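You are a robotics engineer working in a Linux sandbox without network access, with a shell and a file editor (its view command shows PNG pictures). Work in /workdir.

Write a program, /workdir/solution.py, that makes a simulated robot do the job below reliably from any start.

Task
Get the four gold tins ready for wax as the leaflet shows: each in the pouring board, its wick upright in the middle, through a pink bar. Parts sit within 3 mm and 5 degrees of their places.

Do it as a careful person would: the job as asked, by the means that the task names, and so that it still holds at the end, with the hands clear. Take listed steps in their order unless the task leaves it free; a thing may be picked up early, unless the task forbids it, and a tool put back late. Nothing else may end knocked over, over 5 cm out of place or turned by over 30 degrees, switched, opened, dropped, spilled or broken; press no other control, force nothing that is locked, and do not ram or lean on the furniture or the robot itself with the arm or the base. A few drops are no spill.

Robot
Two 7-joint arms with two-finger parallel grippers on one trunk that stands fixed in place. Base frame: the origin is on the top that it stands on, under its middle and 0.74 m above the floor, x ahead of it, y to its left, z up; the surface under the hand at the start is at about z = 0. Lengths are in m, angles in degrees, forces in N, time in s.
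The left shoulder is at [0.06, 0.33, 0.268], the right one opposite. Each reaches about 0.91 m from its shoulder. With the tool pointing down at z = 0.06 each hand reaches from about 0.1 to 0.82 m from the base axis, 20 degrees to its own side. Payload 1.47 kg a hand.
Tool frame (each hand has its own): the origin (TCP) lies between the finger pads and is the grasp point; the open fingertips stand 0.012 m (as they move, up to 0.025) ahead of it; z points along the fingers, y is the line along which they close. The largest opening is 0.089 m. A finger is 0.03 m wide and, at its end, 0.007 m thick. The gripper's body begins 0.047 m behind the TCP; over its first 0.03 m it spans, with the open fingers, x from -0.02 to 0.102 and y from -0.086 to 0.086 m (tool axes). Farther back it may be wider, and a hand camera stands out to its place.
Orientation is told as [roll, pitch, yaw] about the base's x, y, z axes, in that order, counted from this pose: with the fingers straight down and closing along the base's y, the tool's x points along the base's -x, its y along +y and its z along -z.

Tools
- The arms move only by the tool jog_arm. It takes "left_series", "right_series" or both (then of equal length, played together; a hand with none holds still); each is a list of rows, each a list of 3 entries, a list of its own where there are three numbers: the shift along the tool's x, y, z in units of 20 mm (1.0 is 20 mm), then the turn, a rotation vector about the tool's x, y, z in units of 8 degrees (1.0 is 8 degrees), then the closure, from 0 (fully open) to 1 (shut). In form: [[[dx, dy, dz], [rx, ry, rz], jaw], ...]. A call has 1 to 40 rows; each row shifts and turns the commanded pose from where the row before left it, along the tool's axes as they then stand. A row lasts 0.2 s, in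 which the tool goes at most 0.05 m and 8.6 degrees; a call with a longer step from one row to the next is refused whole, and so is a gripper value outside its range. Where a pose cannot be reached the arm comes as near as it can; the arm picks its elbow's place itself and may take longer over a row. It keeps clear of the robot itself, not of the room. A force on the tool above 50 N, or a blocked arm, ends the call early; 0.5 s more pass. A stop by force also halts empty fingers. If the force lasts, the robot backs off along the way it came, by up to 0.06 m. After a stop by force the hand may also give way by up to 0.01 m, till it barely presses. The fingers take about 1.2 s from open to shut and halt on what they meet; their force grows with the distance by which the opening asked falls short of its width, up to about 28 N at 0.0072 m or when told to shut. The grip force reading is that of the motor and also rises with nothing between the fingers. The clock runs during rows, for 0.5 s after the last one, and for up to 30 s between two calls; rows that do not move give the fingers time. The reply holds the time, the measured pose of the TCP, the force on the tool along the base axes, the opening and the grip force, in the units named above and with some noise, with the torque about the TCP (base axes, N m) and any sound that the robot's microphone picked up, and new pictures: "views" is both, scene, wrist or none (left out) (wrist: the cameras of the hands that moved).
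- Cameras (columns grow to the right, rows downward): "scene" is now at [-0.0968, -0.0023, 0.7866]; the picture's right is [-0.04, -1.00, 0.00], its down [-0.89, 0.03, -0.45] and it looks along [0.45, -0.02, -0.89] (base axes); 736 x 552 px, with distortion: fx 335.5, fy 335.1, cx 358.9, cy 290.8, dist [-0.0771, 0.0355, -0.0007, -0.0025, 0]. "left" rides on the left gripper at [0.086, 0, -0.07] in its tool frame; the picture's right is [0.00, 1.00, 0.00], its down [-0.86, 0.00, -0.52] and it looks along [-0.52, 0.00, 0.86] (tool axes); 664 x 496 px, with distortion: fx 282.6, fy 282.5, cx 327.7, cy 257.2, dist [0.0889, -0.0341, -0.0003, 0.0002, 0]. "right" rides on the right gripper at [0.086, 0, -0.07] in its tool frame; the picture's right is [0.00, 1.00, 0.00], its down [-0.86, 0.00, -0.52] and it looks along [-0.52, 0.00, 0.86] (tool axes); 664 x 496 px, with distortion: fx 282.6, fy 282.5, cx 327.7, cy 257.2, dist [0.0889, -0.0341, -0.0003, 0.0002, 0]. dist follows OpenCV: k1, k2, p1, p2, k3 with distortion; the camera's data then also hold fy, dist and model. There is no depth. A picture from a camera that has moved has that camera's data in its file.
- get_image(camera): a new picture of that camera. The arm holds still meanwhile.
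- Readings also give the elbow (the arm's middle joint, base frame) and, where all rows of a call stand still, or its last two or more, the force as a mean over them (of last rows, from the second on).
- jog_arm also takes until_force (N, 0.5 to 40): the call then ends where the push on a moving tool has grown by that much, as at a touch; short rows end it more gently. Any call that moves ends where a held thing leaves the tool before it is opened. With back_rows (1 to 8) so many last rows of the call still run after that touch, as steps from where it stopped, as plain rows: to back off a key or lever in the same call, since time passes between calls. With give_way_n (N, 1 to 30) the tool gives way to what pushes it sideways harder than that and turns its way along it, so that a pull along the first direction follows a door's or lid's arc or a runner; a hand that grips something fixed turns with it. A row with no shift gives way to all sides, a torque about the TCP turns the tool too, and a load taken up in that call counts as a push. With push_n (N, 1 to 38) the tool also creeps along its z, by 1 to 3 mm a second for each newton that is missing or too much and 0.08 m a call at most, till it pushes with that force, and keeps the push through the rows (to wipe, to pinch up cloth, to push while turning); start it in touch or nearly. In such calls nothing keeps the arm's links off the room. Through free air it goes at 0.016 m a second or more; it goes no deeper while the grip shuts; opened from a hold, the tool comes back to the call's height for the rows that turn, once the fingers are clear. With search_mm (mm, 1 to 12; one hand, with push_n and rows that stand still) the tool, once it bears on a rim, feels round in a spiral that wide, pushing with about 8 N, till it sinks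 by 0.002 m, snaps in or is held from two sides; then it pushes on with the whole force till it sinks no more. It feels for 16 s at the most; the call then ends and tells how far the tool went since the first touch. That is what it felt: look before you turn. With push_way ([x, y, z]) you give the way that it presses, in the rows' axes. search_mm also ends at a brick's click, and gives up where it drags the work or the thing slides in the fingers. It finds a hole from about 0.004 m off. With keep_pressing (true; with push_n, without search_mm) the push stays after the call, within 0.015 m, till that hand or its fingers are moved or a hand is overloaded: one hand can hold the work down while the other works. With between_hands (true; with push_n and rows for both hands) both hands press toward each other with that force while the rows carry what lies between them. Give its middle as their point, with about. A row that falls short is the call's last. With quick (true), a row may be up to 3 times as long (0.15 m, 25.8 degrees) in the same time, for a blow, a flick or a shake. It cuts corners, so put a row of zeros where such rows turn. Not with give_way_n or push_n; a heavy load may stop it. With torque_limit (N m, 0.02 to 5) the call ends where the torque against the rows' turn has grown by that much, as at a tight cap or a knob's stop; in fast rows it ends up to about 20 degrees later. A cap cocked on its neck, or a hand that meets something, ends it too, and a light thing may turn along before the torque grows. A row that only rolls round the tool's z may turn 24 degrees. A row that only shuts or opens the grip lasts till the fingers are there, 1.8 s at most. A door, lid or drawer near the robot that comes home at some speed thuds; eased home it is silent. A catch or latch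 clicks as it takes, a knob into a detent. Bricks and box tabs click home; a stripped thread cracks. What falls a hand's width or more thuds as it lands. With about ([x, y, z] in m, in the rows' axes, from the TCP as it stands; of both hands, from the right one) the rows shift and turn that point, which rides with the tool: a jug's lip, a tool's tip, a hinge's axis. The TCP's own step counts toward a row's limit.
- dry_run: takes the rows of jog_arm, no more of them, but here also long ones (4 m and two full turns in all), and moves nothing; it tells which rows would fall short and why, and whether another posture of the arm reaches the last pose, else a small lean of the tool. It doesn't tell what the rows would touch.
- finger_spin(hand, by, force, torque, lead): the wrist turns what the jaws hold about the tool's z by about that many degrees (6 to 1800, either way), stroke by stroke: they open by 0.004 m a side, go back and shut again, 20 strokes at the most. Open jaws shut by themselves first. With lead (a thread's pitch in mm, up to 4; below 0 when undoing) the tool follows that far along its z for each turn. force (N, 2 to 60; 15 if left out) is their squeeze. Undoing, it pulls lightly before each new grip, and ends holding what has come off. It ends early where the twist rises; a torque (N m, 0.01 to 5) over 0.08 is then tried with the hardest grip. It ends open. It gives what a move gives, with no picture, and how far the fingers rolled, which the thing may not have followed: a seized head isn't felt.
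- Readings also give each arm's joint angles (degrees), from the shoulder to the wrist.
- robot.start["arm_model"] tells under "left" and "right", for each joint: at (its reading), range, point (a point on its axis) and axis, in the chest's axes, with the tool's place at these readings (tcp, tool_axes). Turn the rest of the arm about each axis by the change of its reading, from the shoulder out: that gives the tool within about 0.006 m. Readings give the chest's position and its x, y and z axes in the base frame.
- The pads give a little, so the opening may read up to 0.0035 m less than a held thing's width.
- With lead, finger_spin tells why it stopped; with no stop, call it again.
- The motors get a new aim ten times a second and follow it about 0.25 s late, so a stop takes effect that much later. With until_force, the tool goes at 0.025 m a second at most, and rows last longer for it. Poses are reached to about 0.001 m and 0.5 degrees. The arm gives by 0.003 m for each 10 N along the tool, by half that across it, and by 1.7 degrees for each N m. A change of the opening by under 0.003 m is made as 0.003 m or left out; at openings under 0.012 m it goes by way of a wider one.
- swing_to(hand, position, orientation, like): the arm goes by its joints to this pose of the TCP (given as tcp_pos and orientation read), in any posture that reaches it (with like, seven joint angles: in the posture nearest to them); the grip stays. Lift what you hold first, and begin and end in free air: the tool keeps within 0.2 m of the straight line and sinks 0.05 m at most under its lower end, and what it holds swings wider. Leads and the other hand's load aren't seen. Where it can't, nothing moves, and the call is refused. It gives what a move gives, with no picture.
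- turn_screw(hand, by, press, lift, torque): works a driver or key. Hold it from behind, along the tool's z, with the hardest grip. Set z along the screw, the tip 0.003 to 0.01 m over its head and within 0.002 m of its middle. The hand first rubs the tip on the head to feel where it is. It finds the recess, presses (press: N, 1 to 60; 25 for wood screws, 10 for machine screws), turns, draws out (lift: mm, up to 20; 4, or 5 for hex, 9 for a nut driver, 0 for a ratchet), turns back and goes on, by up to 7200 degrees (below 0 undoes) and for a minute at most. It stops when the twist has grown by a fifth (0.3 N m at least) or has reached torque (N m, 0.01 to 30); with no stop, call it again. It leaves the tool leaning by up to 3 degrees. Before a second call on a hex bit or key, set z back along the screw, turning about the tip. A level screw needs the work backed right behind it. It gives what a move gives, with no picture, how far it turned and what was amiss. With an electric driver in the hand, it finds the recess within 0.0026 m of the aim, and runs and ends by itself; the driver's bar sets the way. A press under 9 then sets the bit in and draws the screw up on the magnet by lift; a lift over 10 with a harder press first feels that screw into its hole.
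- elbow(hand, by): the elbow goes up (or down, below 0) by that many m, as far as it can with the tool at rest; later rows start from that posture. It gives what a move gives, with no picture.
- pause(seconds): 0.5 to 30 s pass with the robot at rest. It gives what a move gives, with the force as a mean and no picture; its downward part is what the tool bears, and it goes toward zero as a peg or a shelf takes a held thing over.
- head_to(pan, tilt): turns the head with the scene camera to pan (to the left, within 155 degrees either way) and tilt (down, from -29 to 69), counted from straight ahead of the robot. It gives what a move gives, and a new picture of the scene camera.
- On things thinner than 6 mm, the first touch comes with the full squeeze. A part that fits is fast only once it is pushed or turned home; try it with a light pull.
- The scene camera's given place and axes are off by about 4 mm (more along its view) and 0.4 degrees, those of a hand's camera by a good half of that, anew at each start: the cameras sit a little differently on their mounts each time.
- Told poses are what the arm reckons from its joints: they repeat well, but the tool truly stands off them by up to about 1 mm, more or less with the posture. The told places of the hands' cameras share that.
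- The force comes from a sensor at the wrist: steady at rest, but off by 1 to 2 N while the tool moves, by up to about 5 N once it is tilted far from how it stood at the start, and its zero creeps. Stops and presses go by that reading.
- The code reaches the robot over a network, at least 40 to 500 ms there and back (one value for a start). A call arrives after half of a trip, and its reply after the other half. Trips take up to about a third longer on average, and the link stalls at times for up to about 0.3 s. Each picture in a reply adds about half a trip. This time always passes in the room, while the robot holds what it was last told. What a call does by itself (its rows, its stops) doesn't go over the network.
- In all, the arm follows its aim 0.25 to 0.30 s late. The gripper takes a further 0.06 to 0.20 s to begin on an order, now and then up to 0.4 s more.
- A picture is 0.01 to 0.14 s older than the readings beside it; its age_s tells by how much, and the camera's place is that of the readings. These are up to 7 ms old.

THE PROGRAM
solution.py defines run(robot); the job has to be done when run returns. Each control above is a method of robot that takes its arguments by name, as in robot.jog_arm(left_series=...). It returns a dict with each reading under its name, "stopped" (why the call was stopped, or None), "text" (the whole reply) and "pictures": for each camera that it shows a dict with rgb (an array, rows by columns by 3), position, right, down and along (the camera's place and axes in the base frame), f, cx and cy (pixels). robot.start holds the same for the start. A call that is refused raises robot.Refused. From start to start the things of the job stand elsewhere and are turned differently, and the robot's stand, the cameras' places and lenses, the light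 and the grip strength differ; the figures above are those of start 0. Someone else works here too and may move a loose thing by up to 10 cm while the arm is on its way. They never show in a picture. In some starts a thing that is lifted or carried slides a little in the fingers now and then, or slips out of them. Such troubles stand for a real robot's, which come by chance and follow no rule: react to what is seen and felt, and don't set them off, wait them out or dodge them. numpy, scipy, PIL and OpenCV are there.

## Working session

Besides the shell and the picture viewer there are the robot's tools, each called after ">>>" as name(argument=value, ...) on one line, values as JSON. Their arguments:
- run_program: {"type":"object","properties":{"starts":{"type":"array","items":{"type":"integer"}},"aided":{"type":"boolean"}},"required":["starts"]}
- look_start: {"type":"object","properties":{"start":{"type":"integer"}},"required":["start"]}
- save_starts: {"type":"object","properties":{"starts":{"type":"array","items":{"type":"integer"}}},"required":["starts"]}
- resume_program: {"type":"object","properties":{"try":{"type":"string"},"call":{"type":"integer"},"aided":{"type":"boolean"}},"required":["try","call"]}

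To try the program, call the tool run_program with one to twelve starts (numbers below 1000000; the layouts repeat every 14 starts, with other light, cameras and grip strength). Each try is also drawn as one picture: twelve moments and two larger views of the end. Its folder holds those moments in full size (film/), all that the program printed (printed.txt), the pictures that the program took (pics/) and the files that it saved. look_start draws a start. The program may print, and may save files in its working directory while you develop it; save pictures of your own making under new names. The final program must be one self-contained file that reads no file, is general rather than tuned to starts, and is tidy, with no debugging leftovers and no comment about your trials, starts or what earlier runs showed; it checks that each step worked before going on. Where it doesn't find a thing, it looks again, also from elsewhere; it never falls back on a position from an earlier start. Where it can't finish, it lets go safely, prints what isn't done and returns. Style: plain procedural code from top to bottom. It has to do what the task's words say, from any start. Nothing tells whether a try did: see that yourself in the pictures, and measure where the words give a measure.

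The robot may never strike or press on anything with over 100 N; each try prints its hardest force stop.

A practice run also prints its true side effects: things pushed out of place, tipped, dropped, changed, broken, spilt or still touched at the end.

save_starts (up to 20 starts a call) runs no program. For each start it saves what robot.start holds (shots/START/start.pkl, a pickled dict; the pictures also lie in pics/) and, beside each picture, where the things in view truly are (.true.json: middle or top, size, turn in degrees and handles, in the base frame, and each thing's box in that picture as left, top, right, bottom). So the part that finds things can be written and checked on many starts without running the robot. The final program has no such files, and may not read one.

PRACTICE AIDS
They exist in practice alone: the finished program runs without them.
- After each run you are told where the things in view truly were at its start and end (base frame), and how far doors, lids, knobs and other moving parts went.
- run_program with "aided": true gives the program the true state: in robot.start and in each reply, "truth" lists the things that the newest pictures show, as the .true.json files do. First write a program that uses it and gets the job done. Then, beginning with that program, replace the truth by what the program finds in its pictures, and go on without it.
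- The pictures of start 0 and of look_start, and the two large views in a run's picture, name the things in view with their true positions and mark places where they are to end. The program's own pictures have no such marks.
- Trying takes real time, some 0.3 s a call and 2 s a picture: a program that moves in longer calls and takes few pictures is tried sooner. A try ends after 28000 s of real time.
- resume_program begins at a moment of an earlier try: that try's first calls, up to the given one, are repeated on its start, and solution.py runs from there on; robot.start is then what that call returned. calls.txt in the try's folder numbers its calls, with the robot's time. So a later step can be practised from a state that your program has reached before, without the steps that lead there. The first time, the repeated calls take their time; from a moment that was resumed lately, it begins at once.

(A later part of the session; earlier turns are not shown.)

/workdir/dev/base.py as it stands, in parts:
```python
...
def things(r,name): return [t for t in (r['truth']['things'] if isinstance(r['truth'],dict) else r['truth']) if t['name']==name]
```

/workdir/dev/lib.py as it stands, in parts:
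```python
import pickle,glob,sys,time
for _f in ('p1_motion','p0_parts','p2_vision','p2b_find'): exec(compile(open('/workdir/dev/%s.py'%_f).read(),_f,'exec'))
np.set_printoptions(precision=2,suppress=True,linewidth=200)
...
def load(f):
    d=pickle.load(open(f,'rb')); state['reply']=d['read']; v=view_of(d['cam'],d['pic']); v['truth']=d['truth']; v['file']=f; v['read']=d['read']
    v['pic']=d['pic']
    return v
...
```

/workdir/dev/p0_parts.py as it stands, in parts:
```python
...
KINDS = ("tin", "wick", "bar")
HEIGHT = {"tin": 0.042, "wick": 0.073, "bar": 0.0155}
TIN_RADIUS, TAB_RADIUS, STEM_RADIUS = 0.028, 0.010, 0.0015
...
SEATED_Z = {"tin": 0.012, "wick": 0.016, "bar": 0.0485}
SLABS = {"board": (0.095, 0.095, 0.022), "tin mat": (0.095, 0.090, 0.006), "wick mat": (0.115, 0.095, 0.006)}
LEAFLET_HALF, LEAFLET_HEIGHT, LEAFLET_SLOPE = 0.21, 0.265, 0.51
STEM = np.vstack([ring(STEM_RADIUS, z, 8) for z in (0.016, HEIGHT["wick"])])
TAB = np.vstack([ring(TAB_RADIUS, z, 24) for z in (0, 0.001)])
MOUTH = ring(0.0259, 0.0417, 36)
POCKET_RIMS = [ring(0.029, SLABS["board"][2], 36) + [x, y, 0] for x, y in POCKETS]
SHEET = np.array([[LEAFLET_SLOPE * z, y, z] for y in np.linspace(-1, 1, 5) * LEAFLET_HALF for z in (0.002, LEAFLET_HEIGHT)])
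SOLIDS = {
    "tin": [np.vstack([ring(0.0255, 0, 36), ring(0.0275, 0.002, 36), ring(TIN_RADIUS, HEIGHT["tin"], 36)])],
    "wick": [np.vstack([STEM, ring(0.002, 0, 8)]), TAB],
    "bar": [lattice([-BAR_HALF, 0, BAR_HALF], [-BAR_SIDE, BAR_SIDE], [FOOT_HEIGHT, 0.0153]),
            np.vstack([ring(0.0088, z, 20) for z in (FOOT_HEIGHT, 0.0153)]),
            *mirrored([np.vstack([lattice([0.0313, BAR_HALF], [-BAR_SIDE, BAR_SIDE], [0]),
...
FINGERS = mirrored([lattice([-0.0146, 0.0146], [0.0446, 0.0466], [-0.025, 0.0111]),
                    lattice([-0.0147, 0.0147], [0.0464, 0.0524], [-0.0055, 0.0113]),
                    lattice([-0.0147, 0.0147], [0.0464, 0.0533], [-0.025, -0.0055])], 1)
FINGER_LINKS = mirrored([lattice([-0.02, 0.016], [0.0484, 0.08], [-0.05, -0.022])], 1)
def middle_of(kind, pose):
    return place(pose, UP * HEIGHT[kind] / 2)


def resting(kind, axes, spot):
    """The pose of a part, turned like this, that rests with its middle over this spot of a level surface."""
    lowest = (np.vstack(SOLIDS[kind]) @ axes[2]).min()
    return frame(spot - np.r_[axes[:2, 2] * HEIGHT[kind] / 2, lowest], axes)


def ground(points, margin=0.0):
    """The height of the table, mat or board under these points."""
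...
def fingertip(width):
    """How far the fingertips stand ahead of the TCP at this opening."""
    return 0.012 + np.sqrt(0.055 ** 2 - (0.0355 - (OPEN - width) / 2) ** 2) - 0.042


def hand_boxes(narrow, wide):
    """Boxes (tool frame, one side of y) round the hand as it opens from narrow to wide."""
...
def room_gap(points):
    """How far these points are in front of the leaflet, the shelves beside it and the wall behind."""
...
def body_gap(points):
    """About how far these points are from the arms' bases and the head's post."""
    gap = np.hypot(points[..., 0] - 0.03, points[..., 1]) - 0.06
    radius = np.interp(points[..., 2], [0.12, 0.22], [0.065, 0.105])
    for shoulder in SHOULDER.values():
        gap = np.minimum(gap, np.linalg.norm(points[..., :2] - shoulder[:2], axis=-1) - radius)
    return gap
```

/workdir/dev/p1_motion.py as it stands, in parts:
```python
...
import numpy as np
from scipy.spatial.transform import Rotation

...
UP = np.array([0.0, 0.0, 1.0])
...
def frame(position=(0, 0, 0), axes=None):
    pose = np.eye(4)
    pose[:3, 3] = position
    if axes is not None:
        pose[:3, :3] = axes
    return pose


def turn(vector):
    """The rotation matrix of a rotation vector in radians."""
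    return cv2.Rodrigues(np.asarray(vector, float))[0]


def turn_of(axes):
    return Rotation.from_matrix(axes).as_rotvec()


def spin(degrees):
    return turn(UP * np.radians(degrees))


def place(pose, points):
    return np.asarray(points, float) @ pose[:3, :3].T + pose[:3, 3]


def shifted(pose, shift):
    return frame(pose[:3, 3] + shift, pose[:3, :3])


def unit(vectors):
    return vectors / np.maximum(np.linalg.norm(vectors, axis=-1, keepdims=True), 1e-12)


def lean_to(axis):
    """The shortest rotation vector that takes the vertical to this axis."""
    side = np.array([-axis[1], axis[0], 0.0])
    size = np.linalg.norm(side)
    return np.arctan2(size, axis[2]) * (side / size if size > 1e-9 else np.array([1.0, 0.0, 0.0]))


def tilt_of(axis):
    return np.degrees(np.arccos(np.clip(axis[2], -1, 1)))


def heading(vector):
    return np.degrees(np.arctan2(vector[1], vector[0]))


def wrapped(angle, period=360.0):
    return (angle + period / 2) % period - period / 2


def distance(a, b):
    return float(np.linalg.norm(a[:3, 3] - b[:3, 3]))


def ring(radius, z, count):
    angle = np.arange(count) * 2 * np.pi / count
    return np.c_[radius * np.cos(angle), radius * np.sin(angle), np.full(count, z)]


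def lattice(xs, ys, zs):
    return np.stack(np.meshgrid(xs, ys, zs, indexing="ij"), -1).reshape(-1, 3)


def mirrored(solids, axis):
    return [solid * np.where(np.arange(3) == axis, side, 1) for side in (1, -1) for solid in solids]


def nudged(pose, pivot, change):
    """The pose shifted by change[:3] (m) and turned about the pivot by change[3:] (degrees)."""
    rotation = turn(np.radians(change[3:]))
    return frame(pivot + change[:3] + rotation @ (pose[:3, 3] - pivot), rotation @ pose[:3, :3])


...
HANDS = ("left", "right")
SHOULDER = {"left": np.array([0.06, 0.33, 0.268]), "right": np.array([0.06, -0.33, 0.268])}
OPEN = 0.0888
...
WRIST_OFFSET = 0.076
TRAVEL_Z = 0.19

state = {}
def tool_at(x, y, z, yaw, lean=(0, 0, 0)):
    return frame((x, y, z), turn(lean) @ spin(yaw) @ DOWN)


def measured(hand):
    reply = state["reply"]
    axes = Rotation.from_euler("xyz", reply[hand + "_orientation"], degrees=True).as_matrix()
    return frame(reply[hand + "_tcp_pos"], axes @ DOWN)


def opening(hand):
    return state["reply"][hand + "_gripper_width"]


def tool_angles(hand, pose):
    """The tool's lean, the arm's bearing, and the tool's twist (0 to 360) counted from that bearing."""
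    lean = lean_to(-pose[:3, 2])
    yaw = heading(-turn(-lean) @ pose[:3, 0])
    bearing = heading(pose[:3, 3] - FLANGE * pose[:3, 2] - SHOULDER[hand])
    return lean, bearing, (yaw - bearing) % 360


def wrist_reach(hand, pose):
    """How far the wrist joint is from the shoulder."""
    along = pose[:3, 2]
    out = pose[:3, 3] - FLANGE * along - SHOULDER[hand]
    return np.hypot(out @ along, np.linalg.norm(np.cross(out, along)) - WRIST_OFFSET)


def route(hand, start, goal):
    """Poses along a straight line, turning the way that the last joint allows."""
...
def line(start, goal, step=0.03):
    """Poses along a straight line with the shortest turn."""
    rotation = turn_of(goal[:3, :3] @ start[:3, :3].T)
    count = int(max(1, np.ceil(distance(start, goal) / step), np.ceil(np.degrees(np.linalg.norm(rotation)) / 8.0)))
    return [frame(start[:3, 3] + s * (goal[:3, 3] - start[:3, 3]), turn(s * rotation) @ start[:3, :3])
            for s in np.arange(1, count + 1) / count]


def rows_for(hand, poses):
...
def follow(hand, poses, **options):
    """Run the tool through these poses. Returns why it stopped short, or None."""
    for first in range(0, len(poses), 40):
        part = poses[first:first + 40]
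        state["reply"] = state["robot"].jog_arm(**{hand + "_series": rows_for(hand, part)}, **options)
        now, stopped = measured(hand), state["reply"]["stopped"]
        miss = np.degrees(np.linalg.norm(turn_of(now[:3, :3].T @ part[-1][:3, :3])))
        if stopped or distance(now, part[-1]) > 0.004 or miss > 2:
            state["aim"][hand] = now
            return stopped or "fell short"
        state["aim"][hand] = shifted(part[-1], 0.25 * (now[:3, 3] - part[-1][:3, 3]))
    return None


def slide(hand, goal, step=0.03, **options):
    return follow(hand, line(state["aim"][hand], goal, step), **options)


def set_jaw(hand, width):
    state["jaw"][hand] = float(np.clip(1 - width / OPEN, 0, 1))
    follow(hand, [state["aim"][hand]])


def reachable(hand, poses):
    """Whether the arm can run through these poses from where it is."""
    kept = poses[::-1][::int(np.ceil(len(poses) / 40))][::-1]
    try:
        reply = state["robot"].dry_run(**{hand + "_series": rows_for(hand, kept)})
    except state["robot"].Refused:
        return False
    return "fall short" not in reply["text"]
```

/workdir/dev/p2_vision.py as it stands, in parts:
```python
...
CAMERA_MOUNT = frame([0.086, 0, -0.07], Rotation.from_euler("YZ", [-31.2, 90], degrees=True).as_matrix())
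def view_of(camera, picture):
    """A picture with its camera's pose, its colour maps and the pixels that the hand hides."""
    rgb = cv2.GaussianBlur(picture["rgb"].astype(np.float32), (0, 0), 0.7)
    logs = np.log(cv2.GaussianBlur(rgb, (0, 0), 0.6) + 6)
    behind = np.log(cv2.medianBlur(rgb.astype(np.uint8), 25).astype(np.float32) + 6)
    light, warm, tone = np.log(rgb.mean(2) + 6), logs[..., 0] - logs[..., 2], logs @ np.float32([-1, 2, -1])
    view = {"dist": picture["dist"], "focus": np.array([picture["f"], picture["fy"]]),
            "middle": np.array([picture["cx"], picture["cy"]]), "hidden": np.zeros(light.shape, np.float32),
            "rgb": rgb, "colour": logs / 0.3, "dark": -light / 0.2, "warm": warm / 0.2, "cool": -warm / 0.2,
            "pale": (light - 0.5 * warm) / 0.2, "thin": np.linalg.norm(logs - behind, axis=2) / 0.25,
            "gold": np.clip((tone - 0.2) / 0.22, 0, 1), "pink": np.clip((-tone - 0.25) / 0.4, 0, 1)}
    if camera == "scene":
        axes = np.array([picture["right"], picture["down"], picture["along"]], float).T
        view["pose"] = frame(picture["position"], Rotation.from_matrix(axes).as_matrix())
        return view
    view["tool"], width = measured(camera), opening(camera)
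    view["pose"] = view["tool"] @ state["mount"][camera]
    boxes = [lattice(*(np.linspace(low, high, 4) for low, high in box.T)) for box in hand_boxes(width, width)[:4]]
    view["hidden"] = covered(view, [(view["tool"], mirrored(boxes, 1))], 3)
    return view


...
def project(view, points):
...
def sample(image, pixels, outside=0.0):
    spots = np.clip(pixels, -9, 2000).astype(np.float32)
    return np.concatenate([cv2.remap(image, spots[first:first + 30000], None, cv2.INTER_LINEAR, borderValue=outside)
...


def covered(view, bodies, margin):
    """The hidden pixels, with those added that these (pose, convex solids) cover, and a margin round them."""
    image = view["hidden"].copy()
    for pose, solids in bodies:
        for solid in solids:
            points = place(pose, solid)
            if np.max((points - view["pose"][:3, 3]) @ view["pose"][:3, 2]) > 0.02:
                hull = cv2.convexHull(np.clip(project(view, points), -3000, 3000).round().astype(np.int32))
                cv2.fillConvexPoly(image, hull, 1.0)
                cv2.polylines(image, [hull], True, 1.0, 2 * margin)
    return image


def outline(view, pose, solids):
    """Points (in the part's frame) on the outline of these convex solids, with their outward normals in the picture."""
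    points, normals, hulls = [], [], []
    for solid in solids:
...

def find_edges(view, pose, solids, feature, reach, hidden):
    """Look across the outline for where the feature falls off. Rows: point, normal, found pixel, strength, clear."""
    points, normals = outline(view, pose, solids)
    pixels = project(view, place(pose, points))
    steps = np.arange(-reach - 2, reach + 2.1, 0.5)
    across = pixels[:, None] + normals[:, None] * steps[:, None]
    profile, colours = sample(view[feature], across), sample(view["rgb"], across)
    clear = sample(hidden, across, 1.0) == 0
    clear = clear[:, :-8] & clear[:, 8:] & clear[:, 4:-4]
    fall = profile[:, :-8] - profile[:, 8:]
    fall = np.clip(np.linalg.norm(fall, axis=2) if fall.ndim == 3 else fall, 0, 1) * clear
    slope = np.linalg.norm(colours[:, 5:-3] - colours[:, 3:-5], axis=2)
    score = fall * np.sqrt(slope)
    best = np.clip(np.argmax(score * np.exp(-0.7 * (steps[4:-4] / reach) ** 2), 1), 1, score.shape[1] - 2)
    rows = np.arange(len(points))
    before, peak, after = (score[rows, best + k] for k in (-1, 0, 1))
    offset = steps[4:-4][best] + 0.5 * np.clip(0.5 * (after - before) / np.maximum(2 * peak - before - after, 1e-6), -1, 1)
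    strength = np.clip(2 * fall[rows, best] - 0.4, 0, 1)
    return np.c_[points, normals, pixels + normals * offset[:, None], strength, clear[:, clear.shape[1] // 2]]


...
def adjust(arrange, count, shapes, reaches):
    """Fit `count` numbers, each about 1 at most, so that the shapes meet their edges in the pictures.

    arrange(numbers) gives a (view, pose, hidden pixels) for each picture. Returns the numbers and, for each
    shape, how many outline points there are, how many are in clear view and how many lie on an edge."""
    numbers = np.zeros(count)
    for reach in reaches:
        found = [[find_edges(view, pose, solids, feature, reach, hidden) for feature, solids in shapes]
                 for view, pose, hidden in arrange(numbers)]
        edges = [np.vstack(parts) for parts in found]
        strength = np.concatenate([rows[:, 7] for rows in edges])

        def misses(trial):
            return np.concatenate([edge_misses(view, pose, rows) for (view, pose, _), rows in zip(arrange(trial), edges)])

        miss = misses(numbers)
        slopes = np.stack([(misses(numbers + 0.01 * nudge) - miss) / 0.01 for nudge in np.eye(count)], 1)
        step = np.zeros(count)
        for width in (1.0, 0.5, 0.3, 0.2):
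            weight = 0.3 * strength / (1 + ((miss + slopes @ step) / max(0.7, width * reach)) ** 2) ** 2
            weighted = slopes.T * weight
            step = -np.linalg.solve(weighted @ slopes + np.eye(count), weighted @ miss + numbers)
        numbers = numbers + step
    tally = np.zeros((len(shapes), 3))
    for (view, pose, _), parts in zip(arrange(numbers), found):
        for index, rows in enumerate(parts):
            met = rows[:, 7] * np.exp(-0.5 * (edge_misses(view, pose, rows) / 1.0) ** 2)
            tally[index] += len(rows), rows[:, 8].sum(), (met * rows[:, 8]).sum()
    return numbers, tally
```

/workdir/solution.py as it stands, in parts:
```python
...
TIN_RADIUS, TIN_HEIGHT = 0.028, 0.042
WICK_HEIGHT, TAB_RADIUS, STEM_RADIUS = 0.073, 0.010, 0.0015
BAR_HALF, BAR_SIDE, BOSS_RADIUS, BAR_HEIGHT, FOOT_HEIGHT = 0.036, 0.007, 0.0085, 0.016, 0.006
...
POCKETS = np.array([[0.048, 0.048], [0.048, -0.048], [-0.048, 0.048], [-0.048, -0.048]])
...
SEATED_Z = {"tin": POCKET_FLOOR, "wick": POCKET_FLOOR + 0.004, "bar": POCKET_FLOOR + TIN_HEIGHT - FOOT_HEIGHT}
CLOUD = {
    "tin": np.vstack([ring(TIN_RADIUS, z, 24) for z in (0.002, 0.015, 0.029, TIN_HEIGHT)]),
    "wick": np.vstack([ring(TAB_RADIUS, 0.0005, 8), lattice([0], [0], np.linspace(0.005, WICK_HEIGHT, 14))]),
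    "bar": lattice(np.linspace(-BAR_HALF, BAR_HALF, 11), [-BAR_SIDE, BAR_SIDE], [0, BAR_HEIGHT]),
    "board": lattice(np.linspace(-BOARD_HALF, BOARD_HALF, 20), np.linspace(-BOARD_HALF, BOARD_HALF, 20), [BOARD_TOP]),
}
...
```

View /tmp/a.png

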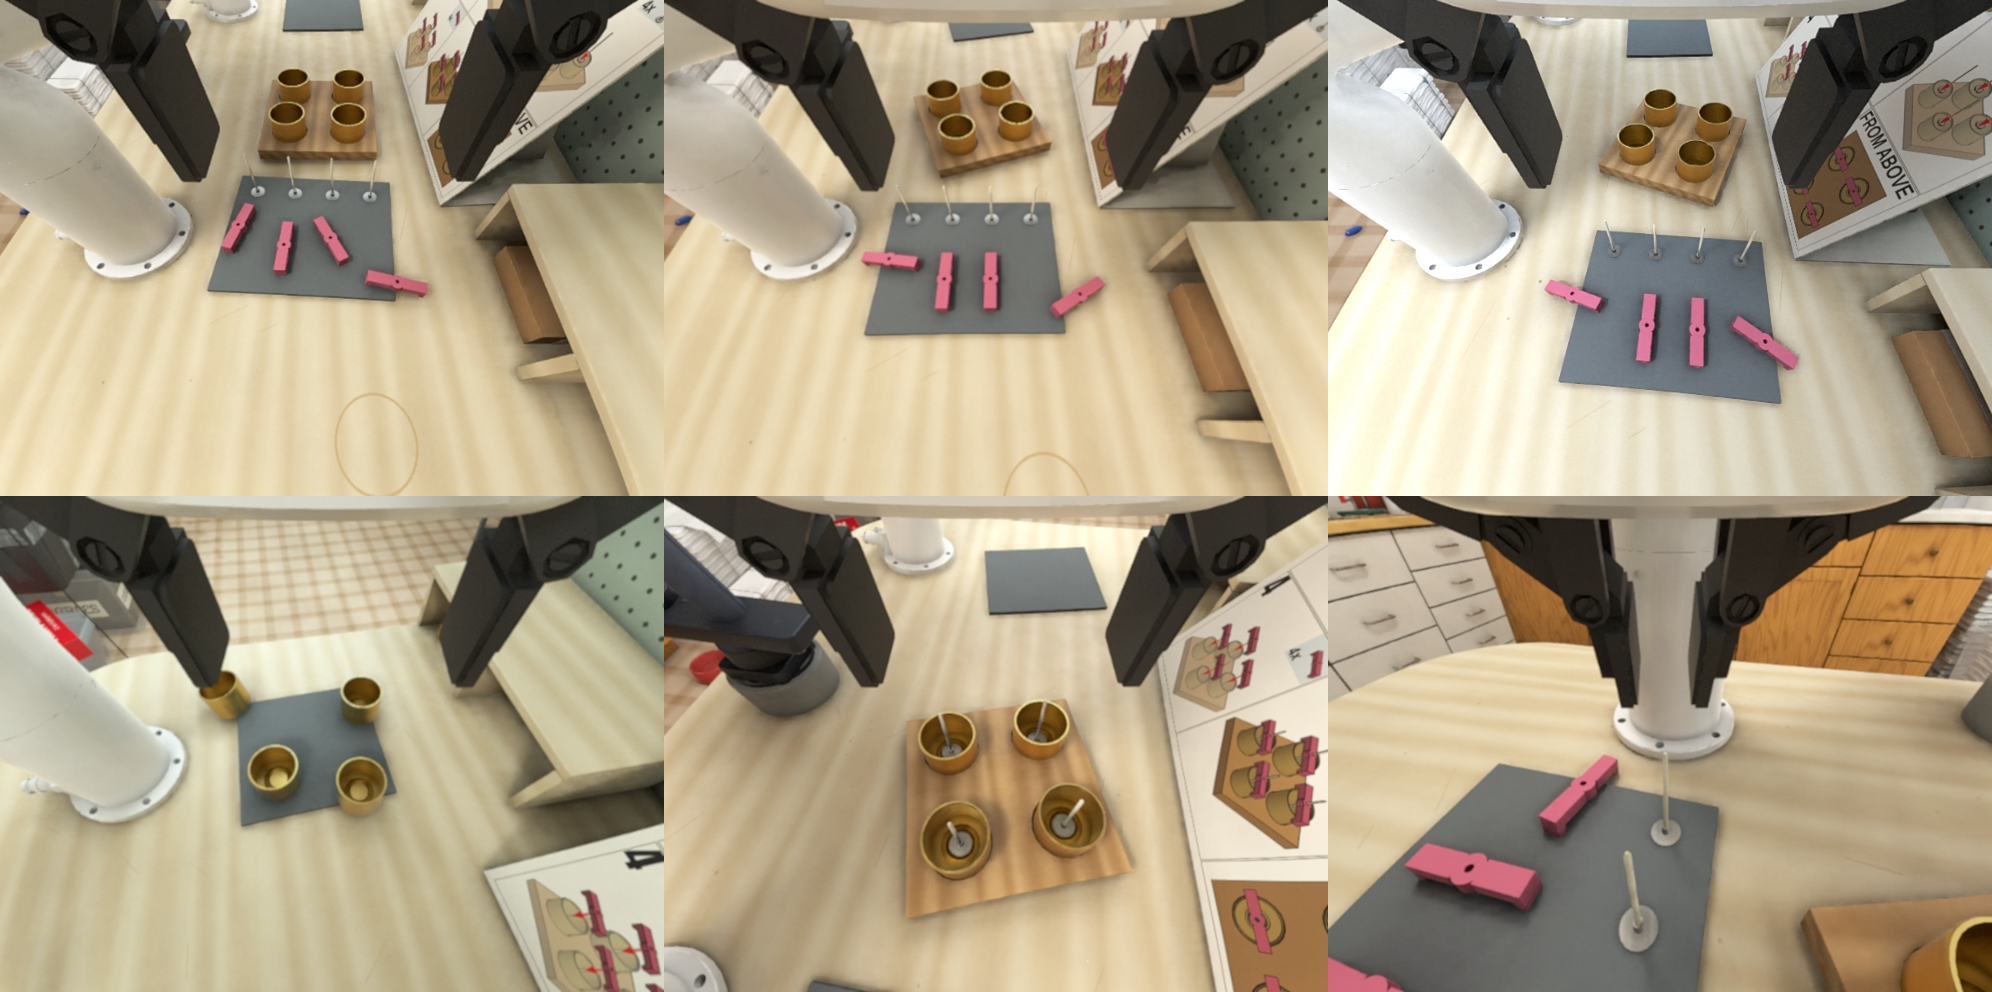

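```bash
cd /workdir; cat > dev/p3_plan.py <<'EOF'


# ---------------------------------------------------------------- planning grips and ways

HOVER, OVER = 0.05, 0.058
LEANS = (0, 10, -10, 20, -20, 30, -30, 38, -38, 45, -45, 52, -52, 60, -60)


def hand_shape(narrow, wide, spacing=0.05):
    """The boxes round the hand, points on its fingers, and points on all the rest of it."""
    boxes = hand_boxes(narrow, wide)
    fills = [lattice(*(np.linspace(low, high, int((high - low) / spacing) + 2) for low, high in box.T)) for box in boxes]
    return boxes, np.vstack(mirrored(fills[:1], 1)), np.vstack(mirrored(fills[1:], 1))


def obstacles(spot, but=None, reach=0.25):
    """Points on the known things round this spot."""
    cloud = np.vstack([np.zeros((0, 3))] + [place(thing["pose"], CLOUD[thing["kind"]])
                                             for thing in state["things"] if thing is not but])
    return cloud[np.linalg.norm(cloud[:, :2] - spot[:2], axis=1) < reach]


def cloud_gap(pose, boxes, cloud):
    """The least distance, up to 0.05, between the hand at this pose and a cloud of points."""
    local = (cloud - pose[:3, 3]) @ pose[:3, :3]
    local[:, 1] = np.abs(local[:, 1])
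    local = local[(local[:, 1] < 0.11) & (local[:, 2] < 0.06)]
    outside = np.maximum(np.maximum(boxes[:, None, 0] - local, local - boxes[:, None, 1]), 0)
    return float(np.sqrt((outside ** 2).sum(-1).min(initial=0.05 ** 2)))


def pose_cost(hand, pose, shape, cloud):
    """How awkward this tool pose is; infinite where the arm can't take it or the hand would touch something."""
    tilt = tilt_of(-pose[:3, 2])
    if tilt > 62:
        return np.inf
    reach, twist = wrist_reach(hand, pose), tool_angles(hand, pose)[2]
    if not (0.145 < reach < 0.67 and 18 < twist < 342):
        return np.inf
    fingers, body = place(pose, shape[1]), place(pose, shape[2])
    points = np.vstack([fingers, body])
    room, own, low = room_gap(points).min(), body_gap(points).min(), (body[:, 2] - ground(body, 0.012)).min()
    if room < 0.008 or own < 0 or low < 0.004 or (fingers[:, 2] - ground(fingers, 0.002)).min() < 0.0009:
        return np.inf
    gap = cloud_gap(pose, shape[0], cloud)
    if gap < 0.001:
        return np.inf
    return (2 * np.hypot(1, tilt / 10) - 2 + 12 * max(0, 1 - gap / 0.008) ** 2 + max(0, 1 - gap / 0.03)
            + 4 * max(0, 1 - room / 0.04) ** 2 + 8 * max(0, 1 - own / 0.04) ** 2 + 2 * max(0, 1 - low / 0.02)
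            + (max(0, 0.185 - reach, reach - 0.62) / 0.018) ** 2 + (max(0, abs(twist - 180) - 125) / 25) ** 2)


def pinches(kind, pose):
    """Ways to pinch a part: closing axis, width, opening, aim point, reach past it, where the pads bear, and a cost."""
    if kind == "bar":
        middle = UP * HEIGHT["bar"] / 2
        end = lattice([0], np.linspace(-BAR_SIDE, BAR_SIDE, 5), np.linspace(0.001, HEIGHT["bar"] - 0.001, 5))
        boss = lattice([0], [0], np.linspace(FOOT_HEIGHT, HEIGHT["bar"], 10))
        return ([(axis, 2 * BAR_HALF, OPEN, middle, 0.004, end, 0) for axis in ring(1, 0, 4)[::2]]
                + [(axis, 2 * BOSS_RADIUS, 0.032, middle, 0.0, boss, 2) for axis in ring(1, 0, 4)[1::2]])
    standing = abs(pose[2, 2]) > 0.5
    axes = ring(1, 0, 24) if abs(pose[2, 2]) > 0.94 else unit(np.cross([UP, -UP], pose[2, :3]))
    if kind == "tin":
        width, openings, past, span = 2 * TIN_RADIUS, (0.078, 0.066), 0.014, 0.009
        heights = [0.021 if not standing else 0.033 if pose[2, 2] > 0 else 0.009]
    else:
        width, openings, past, span = 2 * STEM_RADIUS, (0.022, 0.013), 0.011, 0.011
        heights = [0.062] if standing else [0.026, 0.040, 0.056]
    return [(axis, width, wide, UP * z, past, lattice([0], [0], z + np.linspace(-span, span, 12)), 3 * rank)
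            for axis in axes for z in heights for rank, wide in enumerate(openings)]


def grips(kind, pose, leans=LEANS):
    """Tool poses round a part that lies at this pose, each with what it pinches and how good a hold it gives."""
    found = []
    for axis, width, wide, point, past, bearing, cost in pinches(kind, pose):
        closing, tip = pose[:3, :3] @ axis, fingertip(width)
        tips = lattice([-0.015, 0.015], np.array([-wide - 0.018, -width, width, wide + 0.018]) / 2, [tip])
        for lean in leans * int(abs(closing[2]) < 0.5):
            along = turn(closing * np.radians(lean)) @ unit(closing * closing[2] - UP)
            across = np.cross(closing, along)
            tool = frame(place(pose, point) + along * (past - tip), np.c_[across, closing, along])
            for aside in (0.011 * across[2] * across, 0):
                corners = place(tool, tips)
                sunk = max(0, (ground(corners, 0.002) + 0.0014 - corners[:, 2]).max())
                tool[:3, 3] += UP * sunk + aside * min(1, sunk / 0.003) * [1, 1, 0]
            pads = place(np.linalg.inv(tool) @ pose, bearing)
            share = np.mean((np.abs(pads[:, 0]) < 0.015) & (pads[:, 2] < tip))
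            if share >= 0.28:
                found.append({"tool": tool, "width": width, "wide": wide, "axis": axis, "lean": lean,
                              "cost": cost + 4 * (1 - share), "held": np.linalg.inv(tool) @ pose})
    return found


def usable_grips(hand, kind, pose, cloud, leans=LEANS):
    """The grips that this hand can take, the best first."""
    found, shapes = grips(kind, pose, leans), {}
    for grip in found:
        size = grip["width"], grip["wide"]
        shapes[size] = shapes.get(size) or hand_shape(*size)
        grip["cost"] += pose_cost(hand, grip["tool"], shapes[size], cloud)
    return sorted((grip for grip in found if np.isfinite(grip["cost"])), key=lambda grip: grip["cost"])


def seat(kind, station):
    """Where a part belongs: a tin in the middle of its pocket, a wick or a bar in the middle of that pocket's tin."""
    pose = state["slabs"]["board"] @ frame([*POCKETS[station], SEATED_Z[kind]], spin(90))
    tin = seated_at("tin", station)
    if kind != "tin" and tin is not None:
        pose[:2, 3] = place(tin["pose"], UP * HEIGHT["tin"])[:2]
    return pose


def seated_at(kind, station):
    return next((thing for thing in state["things"] if thing["kind"] == kind and thing.get("station") == station), None)


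def seat_goals(kind, station):
    return [seat(kind, station) @ frame(axes=spin(yaw)) for yaw in range(0, 360, 180 if kind == "bar" else 15)]


def free_spot(hand, part):
    """A level place with room round it, near this part, to stand it on."""
    side = np.sign(SHOULDER[hand][1])
    spots = lattice(np.arange(0.24, 0.37, 0.02), side * np.arange(-0.05, 0.56, 0.02), [0.0])
    under = ground(spots[:, None] + np.vstack([ring(0.05, 0, 12), ring(0.0, 0, 1)]))
    spots[:, 2] = under[:, -1]
    cloud = np.vstack([obstacles(part["pose"][:3, 3], part, np.inf), place(state["slabs"]["board"], SOLIDS["board"][0])])
    room = np.minimum(cdist(spots[:, :2], cloud[:, :2]).min(1), room_gap(spots))
    cost = (np.linalg.norm(spots - part["pose"][:3, 3], axis=1) + 6 * np.maximum(0, 0.11 - room) + 2 * np.abs(spots[:, 0] - 0.30)
            + (np.ptp(under, axis=1) > 0) + (spots[:, 2] > 0.01) + 0.1 * (spots[:, 2] == 0))
    return spots[cost.argmin()]


def rest_goals(hand, kind, grip, spot, cloud):
    """Poses in which to lay a part down for a better grip, each with a cost: upright, or else on its side."""
    goals = [(frame(spot, spin(yaw)), 0.0) for yaw in range(0, 360, 15)]
    if grip["held"][2, 2] < -0.5 or (kind == "bar" and abs(grip["axis"][1]) > 0.5):
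        return goals
    up = np.cross(grip["axis"], UP)
    up = up * -np.sign((grip["held"][:3, :3] @ up)[2])
    for yaw in range(0, 360, 30):
        goal = resting(kind, spin(yaw) @ turn(-lean_to(up)), spot)
        key = round(heading(goal[:3, 2])) % 360
        if key not in state["regrips"]:
            after = [other["cost"] for other in usable_grips(hand, kind, goal, cloud, (45, -45)) if other["held"][2, 2] < 0]
            state["regrips"][key] = min(after, default=np.inf)
        goals.append((goal, 30 + state["regrips"][key]))
    return goals


def release_opening(grip):
    return min(OPEN, grip["width"] + 0.011)


def best_goal(hand, grip, goals, cloud):
    """Of these goals and their costs, the one to which the part, held like this, is brought with the least trouble."""
    shape, back = hand_shape(grip["width"], release_opening(grip)), np.linalg.inv(grip["held"])
    twist = tool_angles(hand, grip["tool"])[2]
    costs = [extra + pose_cost(hand, goal @ back, shape, cloud) + abs(tool_angles(hand, goal @ back)[2] - twist) / 200
             for goal, extra in goals]
    return min(costs), goals[int(np.argmin(costs))][0]


def plans(hand, part, station):
    """Grips on this part with where each brings it, the best first: to its seat, or with no station to a free spot."""
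    kind, pose = part["kind"], part["pose"]
    picks = usable_grips(hand, kind, pose, obstacles(pose[:3, 3], part))
    for grip in picks:
        grip["cost"] += np.linalg.norm(turn_of(grip["tool"][:3, :3].T @ state["aim"][hand][:3, :3])) / 3
    picks.sort(key=lambda grip: grip["cost"])
    picks = [grip for lean in LEANS for grip in [grip for grip in picks if grip["lean"] == lean][:3]]
    spot = free_spot(hand, part) if station is None else seat(kind, station)[:3, 3]
    cloud, state["regrips"] = obstacles(spot, part), {}
    for grip in picks:
        goals = rest_goals(hand, kind, grip, spot, cloud) if station is None else [(goal, 0) for goal in seat_goals(kind, station)]
        cost, goal = best_goal(hand, grip, goals, cloud)
        grip.update(cost=grip["cost"] + cost, goal=goal, station=station, hand=hand, kind=kind)
    return sorted((grip for grip in picks if np.isfinite(grip["cost"])), key=lambda grip: grip["cost"])


def way(hand, start, goal, grip=None, but=None):
    """Poses from start to goal: up, across and down, over what stands between and off the leaflet and the robot."""
    width = OPEN if grip is None else grip["width"]
    points = np.vstack(hand_shape(width, width, 0.025)[1:])
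    if grip is not None:
        points = np.vstack([points, place(grip["held"], CLOUD[grip["kind"]])])
    across = [start] + route(hand, start, goal)
    heights = []
    for index, pose in enumerate(across):
        pose = across[index] = shifted(pose, UP * max(0, TRAVEL_Z - pose[2, 3]) * (grip is None))
        for _ in range(50 if 0 < index < len(across) - 1 else 0):
            if room_gap(place(pose, points)).min() < 0.02:
                pose[0, 3] -= 0.004
            elif wrist_reach(hand, pose) < 0.17 or body_gap(place(pose, points)).min() < 0.02:
                pose[:2, 3] += 0.004 * unit(pose[:2, 3] - SHOULDER[hand][:2])
            else:
                break
        placed, cloud = place(pose, points), obstacles(pose[:3, 3], but)
        tops = np.where(cdist(placed[:, :2], cloud[:, :2]) < 0.02, cloud[:, 2], 0).max(1, initial=0)
        needed = pose[2, 3] + (np.maximum(tops, ground(placed, 0.02)) + 0.018 - placed[:, 2]).max()
        heights.append(max(needed, pose[2, 3]) if grip is None or index in (0, len(across) - 1) else needed)
    heights = maximum_filter1d(heights, 3)
    heights = np.minimum(np.maximum.accumulate(heights), np.maximum.accumulate(heights[::-1])[::-1])
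    poses = [start]
    for pose in [shifted(pose, UP * (height - pose[2, 3])) for pose, height in zip(across, heights)] + [goal]:
        if not np.allclose(poses[-1], pose, atol=1e-4):
            poses += line(poses[-1], pose, 0.04 if grip is None else 0.02)
    return poses[1:] or [goal]


def travel(hand, goal, grip=None):
    return follow(hand, way(hand, state["aim"][hand], goal, grip))


def view_poses(hand, spot, yaw, reach, slant):
    """Tool poses, the best first, from which the camera sees this spot from so far off and at about this yaw and slant."""
    shape, cloud, found = hand_shape(OPEN, OPEN), obstacles(spot), []
    for turned in (0, 20, -20, 40, -40, 65, -65, 90, -90):
        for more in (0, -8, 10, 20):
            angle = np.radians(slant + more)
            tool = tool_at(0, 0, 0, yaw + turned, spin(yaw + turned) @ [0, -max(0, angle - np.radians(28)), 0])
            camera = spot + reach * spin(yaw + turned) @ [-np.sin(angle), 0, np.cos(angle)]
            tool[:3, 3] = camera - place(tool, CAMERA_MOUNT[:3, 3])
            tool[2, 3] = max(tool[2, 3], 0.13)
            found.append((pose_cost(hand, tool, shape, cloud) + abs(turned) / 15 + abs(more) / 4, tool))
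    return [tool for cost, tool in sorted(found, key=lambda pair: pair[0]) if np.isfinite(cost)]
EOF
sed -i 's/^from scipy.spatial.transform import Rotation/from scipy.ndimage import maximum_filter1d\nfrom scipy.spatial.distance import cdist\nfrom scipy.spatial.transform import Rotation/; s/^TRAVEL_Z = 0.19/TRAVEL_Z = 0.15/' dev/p1_motion.py
sed -i "s/'p2b_find')/'p2b_find','p3_plan')/" dev/lib.py
python - <<'EOF'
import json,glob
j=json.load(open(glob.glob('/workdir/shots/12/**/*scene*.true.json',recursive=True)[0]))
for t in (j['things'] if isinstance(j,dict) else j): print(t)
EOF
grep -n "start\b\|end\b" runs/006_start12/printed.txt | head; tail -5 runs/006_start12/printed.txt | cut -c1-300; head -5 runs/006_start12/calls.txt | cut -c1-200
```

```text
{'name': 'pouring board', 'centre': [0.339, -0.09, 0.011], 'size': [0.19, 0.19, 0.022], 'yaw': -88.0, 'tilt': 0, 'foot_top_z': [0.0, 0.022], 'box': [363, 267, 436, 331]}
{'name': 'gold tin', 'centre': [0.282, 0.396, 0.027], 'size': [0.056, 0.056, 0.042], 'yaw': -86.0, 'tilt': 0, 'foot_top_z': [0.006, 0.048], 'box': [205, 296, 232, 321]}
{'name': 'waxed wick', 'centre': [0.246, -0.253, 0.043], 'size': [0.02, 0.02, 0.073], 'yaw': -90.0, 'tilt': 0, 'foot_top_z': [0.006, 0.079], 'box': [456, 318, 468, 334]}
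{'name': 'wick bar', 'centre': [0.166, -0.307, 0.008], 'size': [0.072, 0.017, 0.016], 'yaw': 141.0, 'tilt': 0, 'foot_top_z': [0.0, 0.016], 'box': [475, 354, 488, 372]}
{'name': 'gold tin', 'centre': [0.374, 0.402, 0.027], 'size': [0.056, 0.056, 0.042], 'yaw': -86.0, 'tilt': 0, 'foot_top_z': [0.006, 0.048], 'box': [212, 268, 237, 292]}
{'name': 'waxed wick', 'centre': [0.302, -0.253, 0.043], 'size': [0.02, 0.02, 0.073], 'yaw': -90.0, 'tilt': 0, 'foot_top_z': [0.006, 0.079], 'box': [454, 299, 465, 314]}
{'name': 'wick bar', 'centre': [0.302, -0.35, 0.014], 'size': [0.072, 0.017, 0.016], 'yaw': -90.0, 'tilt': 0, 'foot_top_z': [0.006, 0.022], 'box': [478, 306, 507, 314]}
{'name': 'gold tin', 'centre': [0.288, 0.308, 0.027], 'size': [0.056, 0.056, 0.042], 'yaw': -86.0, 'tilt': 0, 'foot_top_z': [0.006, 0.048], 'box': [239, 295, 263, 320]}
{'name': 'waxed wick', 'centre': [0.358, -0.253, 0.043], 'size': [0.02, 0.02, 0.073], 'yaw': -90.0, 'tilt': 0, 'foot_top_z': [0.006, 0.079], 'box': [451, 280, 462, 297]}
{'name': 'wick bar', 'centre': [0.35, -0.328, 0.014], 'size': [0.072, 0.017, 0.016], 'yaw': -84.0, 'tilt': 0, 'foot_top_z': [0.006, 0.022], 'box': [468, 291, 496, 300]}
{'name': 'gold tin', 'centre': [0.402, 0.263, 0.026], 'size': [0.056, 0.056, 0.042], 'yaw': -77.0, 'tilt': 12, 'foot_top_z': [-0.001, 0.054], 'box': [264, 261, 285, 285]}
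{'name': 'waxed wick', 'centre': [0.414, -0.253, 0.043], 'size': [0.02, 0.02, 0.073], 'yaw': -90.0, 'tilt': 0, 'foot_top_z': [0.006, 0.079], 'box': [449, 263, 460, 280]}
{'name': 'wick bar', 'centre': [0.472, -0.414, 0.009], 'size': [0.072, 0.017, 0.016], 'yaw': -147.0, 'tilt': 90, 'foot_top_z': [0.0, 0.017], 'box': [492, 252, 514, 273]}
{'name': 'wick leaflet', 'centre': [0.603, -0.025, 0.133], 'size': [0.42, 0.193, 0.265], 'yaw': -91.0, 'tilt': 0, 'foot_top_z': [0.0, 0.265], 'box': [299, 143, 460, 253]}
{'name': 'wick board', 'centre': [0.33, -0.315, 0.003], 'size': [0.19, 0.23, 0.006], 'yaw': -90.0, 'tilt': 0, 'foot_top_z': [0.0, 0.006], 'box': [440, 268, 513, 343]}
290   over None 0.072 ([-0.0, -0.0, 15.0], 0, -87.0) [35.7, 1.6, 5.9, 132.5, 0.1, 45.9, 39.4]
293   put stopped in row 5 (right hand): the force on the tool changed [1.2 0.2 0.7] [-0.1, 0.5, 1.1] None
295   done ([0.387, -0.041, 0.056], 0, -87.0) [ 0.3853 -0.0404  0.048 ]
299 survey None
303 None
1 2.5 s jog_arm
2 5.9 s jog_arm
3 6.0 s get_image
4 9.4 s jog_arm
5 9.6 s get_image
```

```bash
cd /workdir; python - <<'EOF'
import re
p='dev/p2_vision.py'; s=open(p).read()
s=s.replace('''    view["hidden"] = covered(view, [(view["tool"], mirrored(boxes, 1))], 3)
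    return view
''','''    return masked(view, [(view["tool"], mirrored(boxes, 1))], 3)
''')
s=s.replace('''def covered(view, bodies, margin):
    """The hidden pixels, with those added that these (pose, convex solids) cover, and a margin round them."""
''','''def masked(view, bodies, margin):
    """The view with the pixels hidden that these (pose, convex solids) cover, and a margin round them."""
''')
s=s.replace('''                cv2.polylines(image, [hull], True, 1.0, 2 * margin)
    return image
''','''                cv2.polylines(image, [hull], True, 1.0, 2 * margin)
    return {**view, "hidden": image}


def unmasked(view):
    return {**view, "hidden": 0 * view["hidden"]}
''')
s=s.replace('def find_edges(view, pose, solids, feature, reach, hidden):','def find_edges(view, pose, solids, feature, reach):')
s=s.replace('clear = sample(hidden, across, 1.0) == 0','clear = sample(view["hidden"], across, 1.0) == 0')
s=s.replace('gives a (view, pose, hidden pixels) for each picture','gives a (view, pose) for each picture')
s=s.replace('''        found = [[find_edges(view, pose, solids, feature, reach, hidden) for feature, solids in shapes]
                 for view, pose, hidden in arrange(numbers)]''','''        found = [[find_edges(view, pose, solids, feature, reach) for feature, solids in shapes]
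                 for view, pose in arrange(numbers)]''')
s=s.replace('(view, pose, _)','(view, pose)')
open(p,'w').write(s)

p='dev/p1_motion.py'; s=open(p).read()
i=s.index('def reachable')
s=s[:i]+'''def reachable(hand, *legs):
    """Whether the arm can run through these lists of poses, one after the other, from where it is."""
    kept = [pose for leg in legs for pose in leg[::-1][::int(np.ceil(len(leg) / (40 // len(legs))))][::-1]]
    try:
        reply = state["robot"].dry_run(**{hand + "_series": rows_for(hand, kept)})
    except state["robot"].Refused:
        return False
    return "fall short" not in reply["text"]
'''
open(p,'w').write(s)
EOF
cat > dev/p2b_find.py <<'EOF'


# ---------------------------------------------------------------- finding things in pictures

CELL = 0.002
TABLE = lattice(np.arange(280) * CELL + 0.06, np.arange(-0.68, 0.68, CELL), [0.0]).reshape(280, -1, 3)
COARSE, FINE = (12, 8, 5, 3, 2), (6, 4, 2, 2)


def calibrate(hand, view):
    """Find how the hand's camera sits on its mount, from the open fingers in its picture."""
    tool = view["tool"]
    fingers = masked(unmasked(view), [(tool, FINGER_LINKS)], 6)

    def mount(numbers):
        return nudged(CAMERA_MOUNT, CAMERA_MOUNT[:3, 3], numbers * [0.003, 0.003, 0.003, 0.25, 0.25, 0.25])

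    numbers, tally = adjust(lambda numbers: [({**fingers, "pose": tool @ mount(numbers)}, tool)],
                            6, [("dark", FINGERS)], (20, 14) + COARSE)
    state["mount"][hand] = mount(numbers)
    view["pose"] = tool @ state["mount"][hand]
    return tally[0, 2] > 0.7 * tally[0, 1]


def fit(views, shapes, pose, pivot, play, reaches, axes=np.eye(3)):
    """Shift and turn a thing, by about `play` (m, degrees) along and about these axes, onto its edges in the pictures."""

    def moved(numbers):
        change = numbers * play
        return nudged(pose, pivot, np.r_[axes @ change[:3], axes @ change[3:]])

    numbers, tally = adjust(lambda numbers: [(view, moved(numbers)) for view in views], 6, shapes, reaches)
    total, clear, met = tally.sum(0)
    return {"pose": moved(numbers), "seen": clear / total, "match": met / max(clear, 1), "strain": np.abs(numbers).max(),
            "matches": tally[:, 2] / np.maximum(tally[:, 1], 1)}


def shapes_of(kind, pose, views):
    """The outlines that show a part, each with the colour map that falls off across it."""
    if kind == "bar":
        return [("pink", SOLIDS["bar"])]
    if kind == "wick":
        return [("thin", [STEM]), ("colour", [TAB])]
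    mouth = place(pose, UP * HEIGHT["tin"])
    facing = min(unit(view["pose"][:3, 3] - mouth) @ pose[:3, 2] for view in views) > 0.25
    return [("dark", [MOUTH])] * int(facing) + [("gold", SOLIDS["tin"])] * int(not facing or pose[2, 2] < 0.7)


def fit_part(views, kind, pose, reaches=COARSE, play=None):
    if play is None:
        standing = kind == "wick" and pose[2, 2] > 0.99
        play = [0.008, 0.008, 0.0015, 1.5, 1.5, 1] if standing else [0.008, 0.008, 0.004, 6, 6, 15]
    found = fit(views, shapes_of(kind, pose, views), pose, middle_of(kind, pose), play, reaches)
    needed = 0.45 if kind == "wick" or (kind == "tin" and pose[2, 2] < 0.7) else 0.62
    return {**found, "kind": kind, "good": found["seen"] > 0.5 and found["match"] > needed and found["strain"] < 4}


def bodies_of(things, kinds=KINDS, but=None):
    return [(thing["pose"], SOLIDS[thing["kind"]]) for thing in things if thing["kind"] in kinds and thing is not but]


def from_above(views, key, points):
    """A map of the table: the least of the pictures' values at these points, and where the points show at all."""
    values = np.full(points.shape[:2], np.inf, np.float32)
    for view in views:
        pixels = project(view, points)
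        clear = sample(view["hidden"], pixels, 1.0) == 0
        values = np.where(clear, np.minimum(values, sample(view[key], pixels)), values)
    clear = np.isfinite(values) & (room_gap(points) > 0) & (body_gap(points) > -0.005)
    return np.where(clear, values, 0), clear


def oblong_scores(plan, half_length, half_width, border, yaws):
    """For each yaw and each cell of a map: its mean inside an oblong there, less its mean on a border round it."""
    size = int(np.hypot(half_length + border, half_width + border) / CELL)
    cells = lattice(np.arange(-size, size + 1), np.arange(-size, size + 1), [0]).reshape(2 * size + 1, -1, 3) * CELL
    scores = []
    for yaw in yaws:
        out = (np.abs(cells @ spin(yaw))[..., :2] - [half_length, half_width]).max(-1)
        inside, around = out <= 0, (out > 0.002) & (out <= border)
        scores.append(cv2.filter2D(plan, -1, inside / inside.sum() - around / around.sum(), borderType=cv2.BORDER_CONSTANT))
    return np.array(scores)


def find_slab(view, name, side=0):
    """The pose of the board, or of a mat on that side (1 left, -1 right), or None."""
    length, width, height = SLABS[name]
    (warm, clear), (dark, _) = (from_above([view], key, TABLE + UP * height) for key in ("warm", "dark"))
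    bare = clear & (warm > 0.4) & (warm < 2.6)
    if not bare.any():
        return None
    bare &= dark <= np.median(dark[bare])
    warm, dark = warm - np.median(warm[bare]), dark - np.median(dark[bare])
    likeness = warm - 1.2 if name == "board" else np.minimum(-warm - 0.8, dark - 1.2)
    yaws = range(-42, 48, 6) if name == "board" else range(-90, 90, 6)
    scores = oblong_scores(np.clip(2 * likeness, -1, 1) * clear, length, width, 0.016, yaws) * (TABLE[..., 1] * side >= 0)
    turned, row, column = np.unravel_index(scores.argmax(), scores.shape)
    pose = frame(TABLE[row, column], spin(yaws[turned]))
    found = fit([view], [("warm" if name == "board" else "cool", SOLIDS[name])], pose, pose[:3, 3], [0.01, 0.01, 0, 0, 0, 5], COARSE)
    return found["pose"] if scores.max() > 0.8 and found["match"] > 0.3 else None


def find_leaflet(view):
    """The pose of the leaflet's foot, which the hands have to keep off, or None."""
    along, up = np.linspace(-1, 1, 24) * LEAFLET_HALF, np.linspace(0.01, 0.25, 12)
    edge = np.vstack([lattice([0], along, [0.002]), *([LEAFLET_SLOPE, 0, 1] * up[:, None] + [0, y, 0] for y in along[[0, -1]])])
    inward = np.vstack([np.tile([0.45, 0, 0.89], (24, 1)), np.tile([0, 1, 0], (12, 1)), np.tile([0, -1, 0], (12, 1))]) * 0.005
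    feet = lattice(np.arange(0.36, 0.62, 0.004), np.arange(-0.30, 0.20, 0.005), [0])
    scores = []
    for yaw in range(-12, 13, 2):
        inner, outer = (sample(view["pale"], project(view, feet[:, None] + (edge + s * inward) @ spin(yaw).T)) for s in (1, -1))
        score = np.clip(inner - outer, -0.5, 1).mean(1)
        scores.append((score.max(), yaw, *feet[score.argmax()]))
    score, yaw, *foot = max(scores)
    return frame(foot, spin(yaw)) if score > 0.3 else None


def overlaps(part, things):
    """Whether one of these things already is about where this part is."""
    room = {"tin": 0.04, "wick": 0.015, "bar": 0.011}[part["kind"]]
    middle = middle_of(part["kind"], part["pose"])
    return any(np.linalg.norm(middle_of(thing["kind"], thing["pose"]) - middle) < room
               for thing in things if thing["kind"] == part["kind"])


def tin_guesses(spot):
    levels = [spot[2]] + [SEATED_Z["tin"]] * int(spot[2] > SEATED_Z["tin"])
    turns = [turn([np.pi, 0, 0])] + [spin(yaw) @ turn([np.pi / 2, 0, 0]) for yaw in range(0, 360, 30)]
    return [[frame(np.r_[spot[:2], z]) for z in levels], [resting("tin", axes, spot) for axes in turns]]


def bar_guesses(spot, yaw):
    return [[resting("bar", spin(yaw) @ turn([np.radians(roll), 0, 0]), spot) for roll in (0, 90, 180, -90)]]


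def find_coloured(views, kind, known):
    """Tins or bars in these pictures other than the known things."""
    base = TABLE + UP * ground(TABLE)[..., None]
    level, colour = (0.030, "gold") if kind == "tin" else (0.010, "pink")
    size, yaws = ((0.020, 0.020, 0.014), [0]) if kind == "tin" else ((0.034, 0.006, 0.012), range(0, 180, 10))
    found, untried = [], np.ones(TABLE.shape[:2], bool)
    for _ in range(8):
        rest = [masked(view, bodies_of(known + found, [kind]), 2) for view in views]
        plan = from_above(rest, colour, base + UP * level)[0]
        scores = (oblong_scores(plan, *size, yaws) + cv2.blur(plan, (5, 5))) * untried
        if scores.max() < 1.0:
            break
        turned, row, column = np.unravel_index(scores.argmax(), scores.shape)
        spot = base[row, column]
        untried &= np.linalg.norm(base - spot, axis=2) > 0.025
        for group in tin_guesses(spot) if kind == "tin" else bar_guesses(spot, yaws[turned]):
            fits = [fit_part(rest, kind, pose) for pose in group]
            fits = [part for part in fits if part["good"] and not overlaps(part, known + found)]
            if fits:
                found.append(max(fits, key=lambda part: part["match"] - 0.01 * part["strain"]))
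                break
    return found


def stem_scores(views, feet, axes, lengths):
    """How well a thin streak shows along each of these stems, and ends with it, in all the pictures."""
    points, scores = feet[:, None] + axes[:, None] * np.r_[lengths, 0.079, 0.084][:, None], []
    for view in views:
        pixels = project(view, points)
        run = pixels[:, -1] - pixels[:, 0]
        half = STEM_RADIUS * view["focus"][0] / np.linalg.norm(points - view["pose"][:3, 3], axis=2, keepdims=True) + 2.5
        across = unit(run[:, ::-1] * [1, -1])[:, None] * half
        on, left, right = (sample(view["pale"], pixels + side * across) for side in (0, 1, -1))
        clear = sample(view["hidden"], pixels, 1.0) == 0
        streak = np.clip(np.maximum(on - np.maximum(left, right), 0.7 * (np.minimum(left, right) - on)), 0, 1) * clear
        shown = clear[:, :-2].mean(1)
        score = streak[:, :-2].mean(1) / np.maximum(shown, 0.6) - 0.25 * streak[:, -2:].mean(1)
        scores.append(np.where((shown > 0.3) & (np.linalg.norm(run, axis=1) > 10), np.maximum(score, 0), 0.08))
    return np.prod(scores, 0) ** (1 / len(views))


def wick_guesses(views, known):
    """Feet, axes and scores of stems that stand or lie on the ground, or stand or lean in a tin."""
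    base = TABLE + UP * ground(TABLE)[..., None]
    outside = [masked(view, bodies_of(known, ["tin"]), 1) for view in views]
    guesses = [(np.zeros((0, 3)), np.zeros((0, 3)), np.zeros(0))]
    for axes, level, foot_height, shown in ((UP[None], 0.03, 0.0, views), (ring(0.993, -0.118, 72), 0.006, TAB_RADIUS, outside)):
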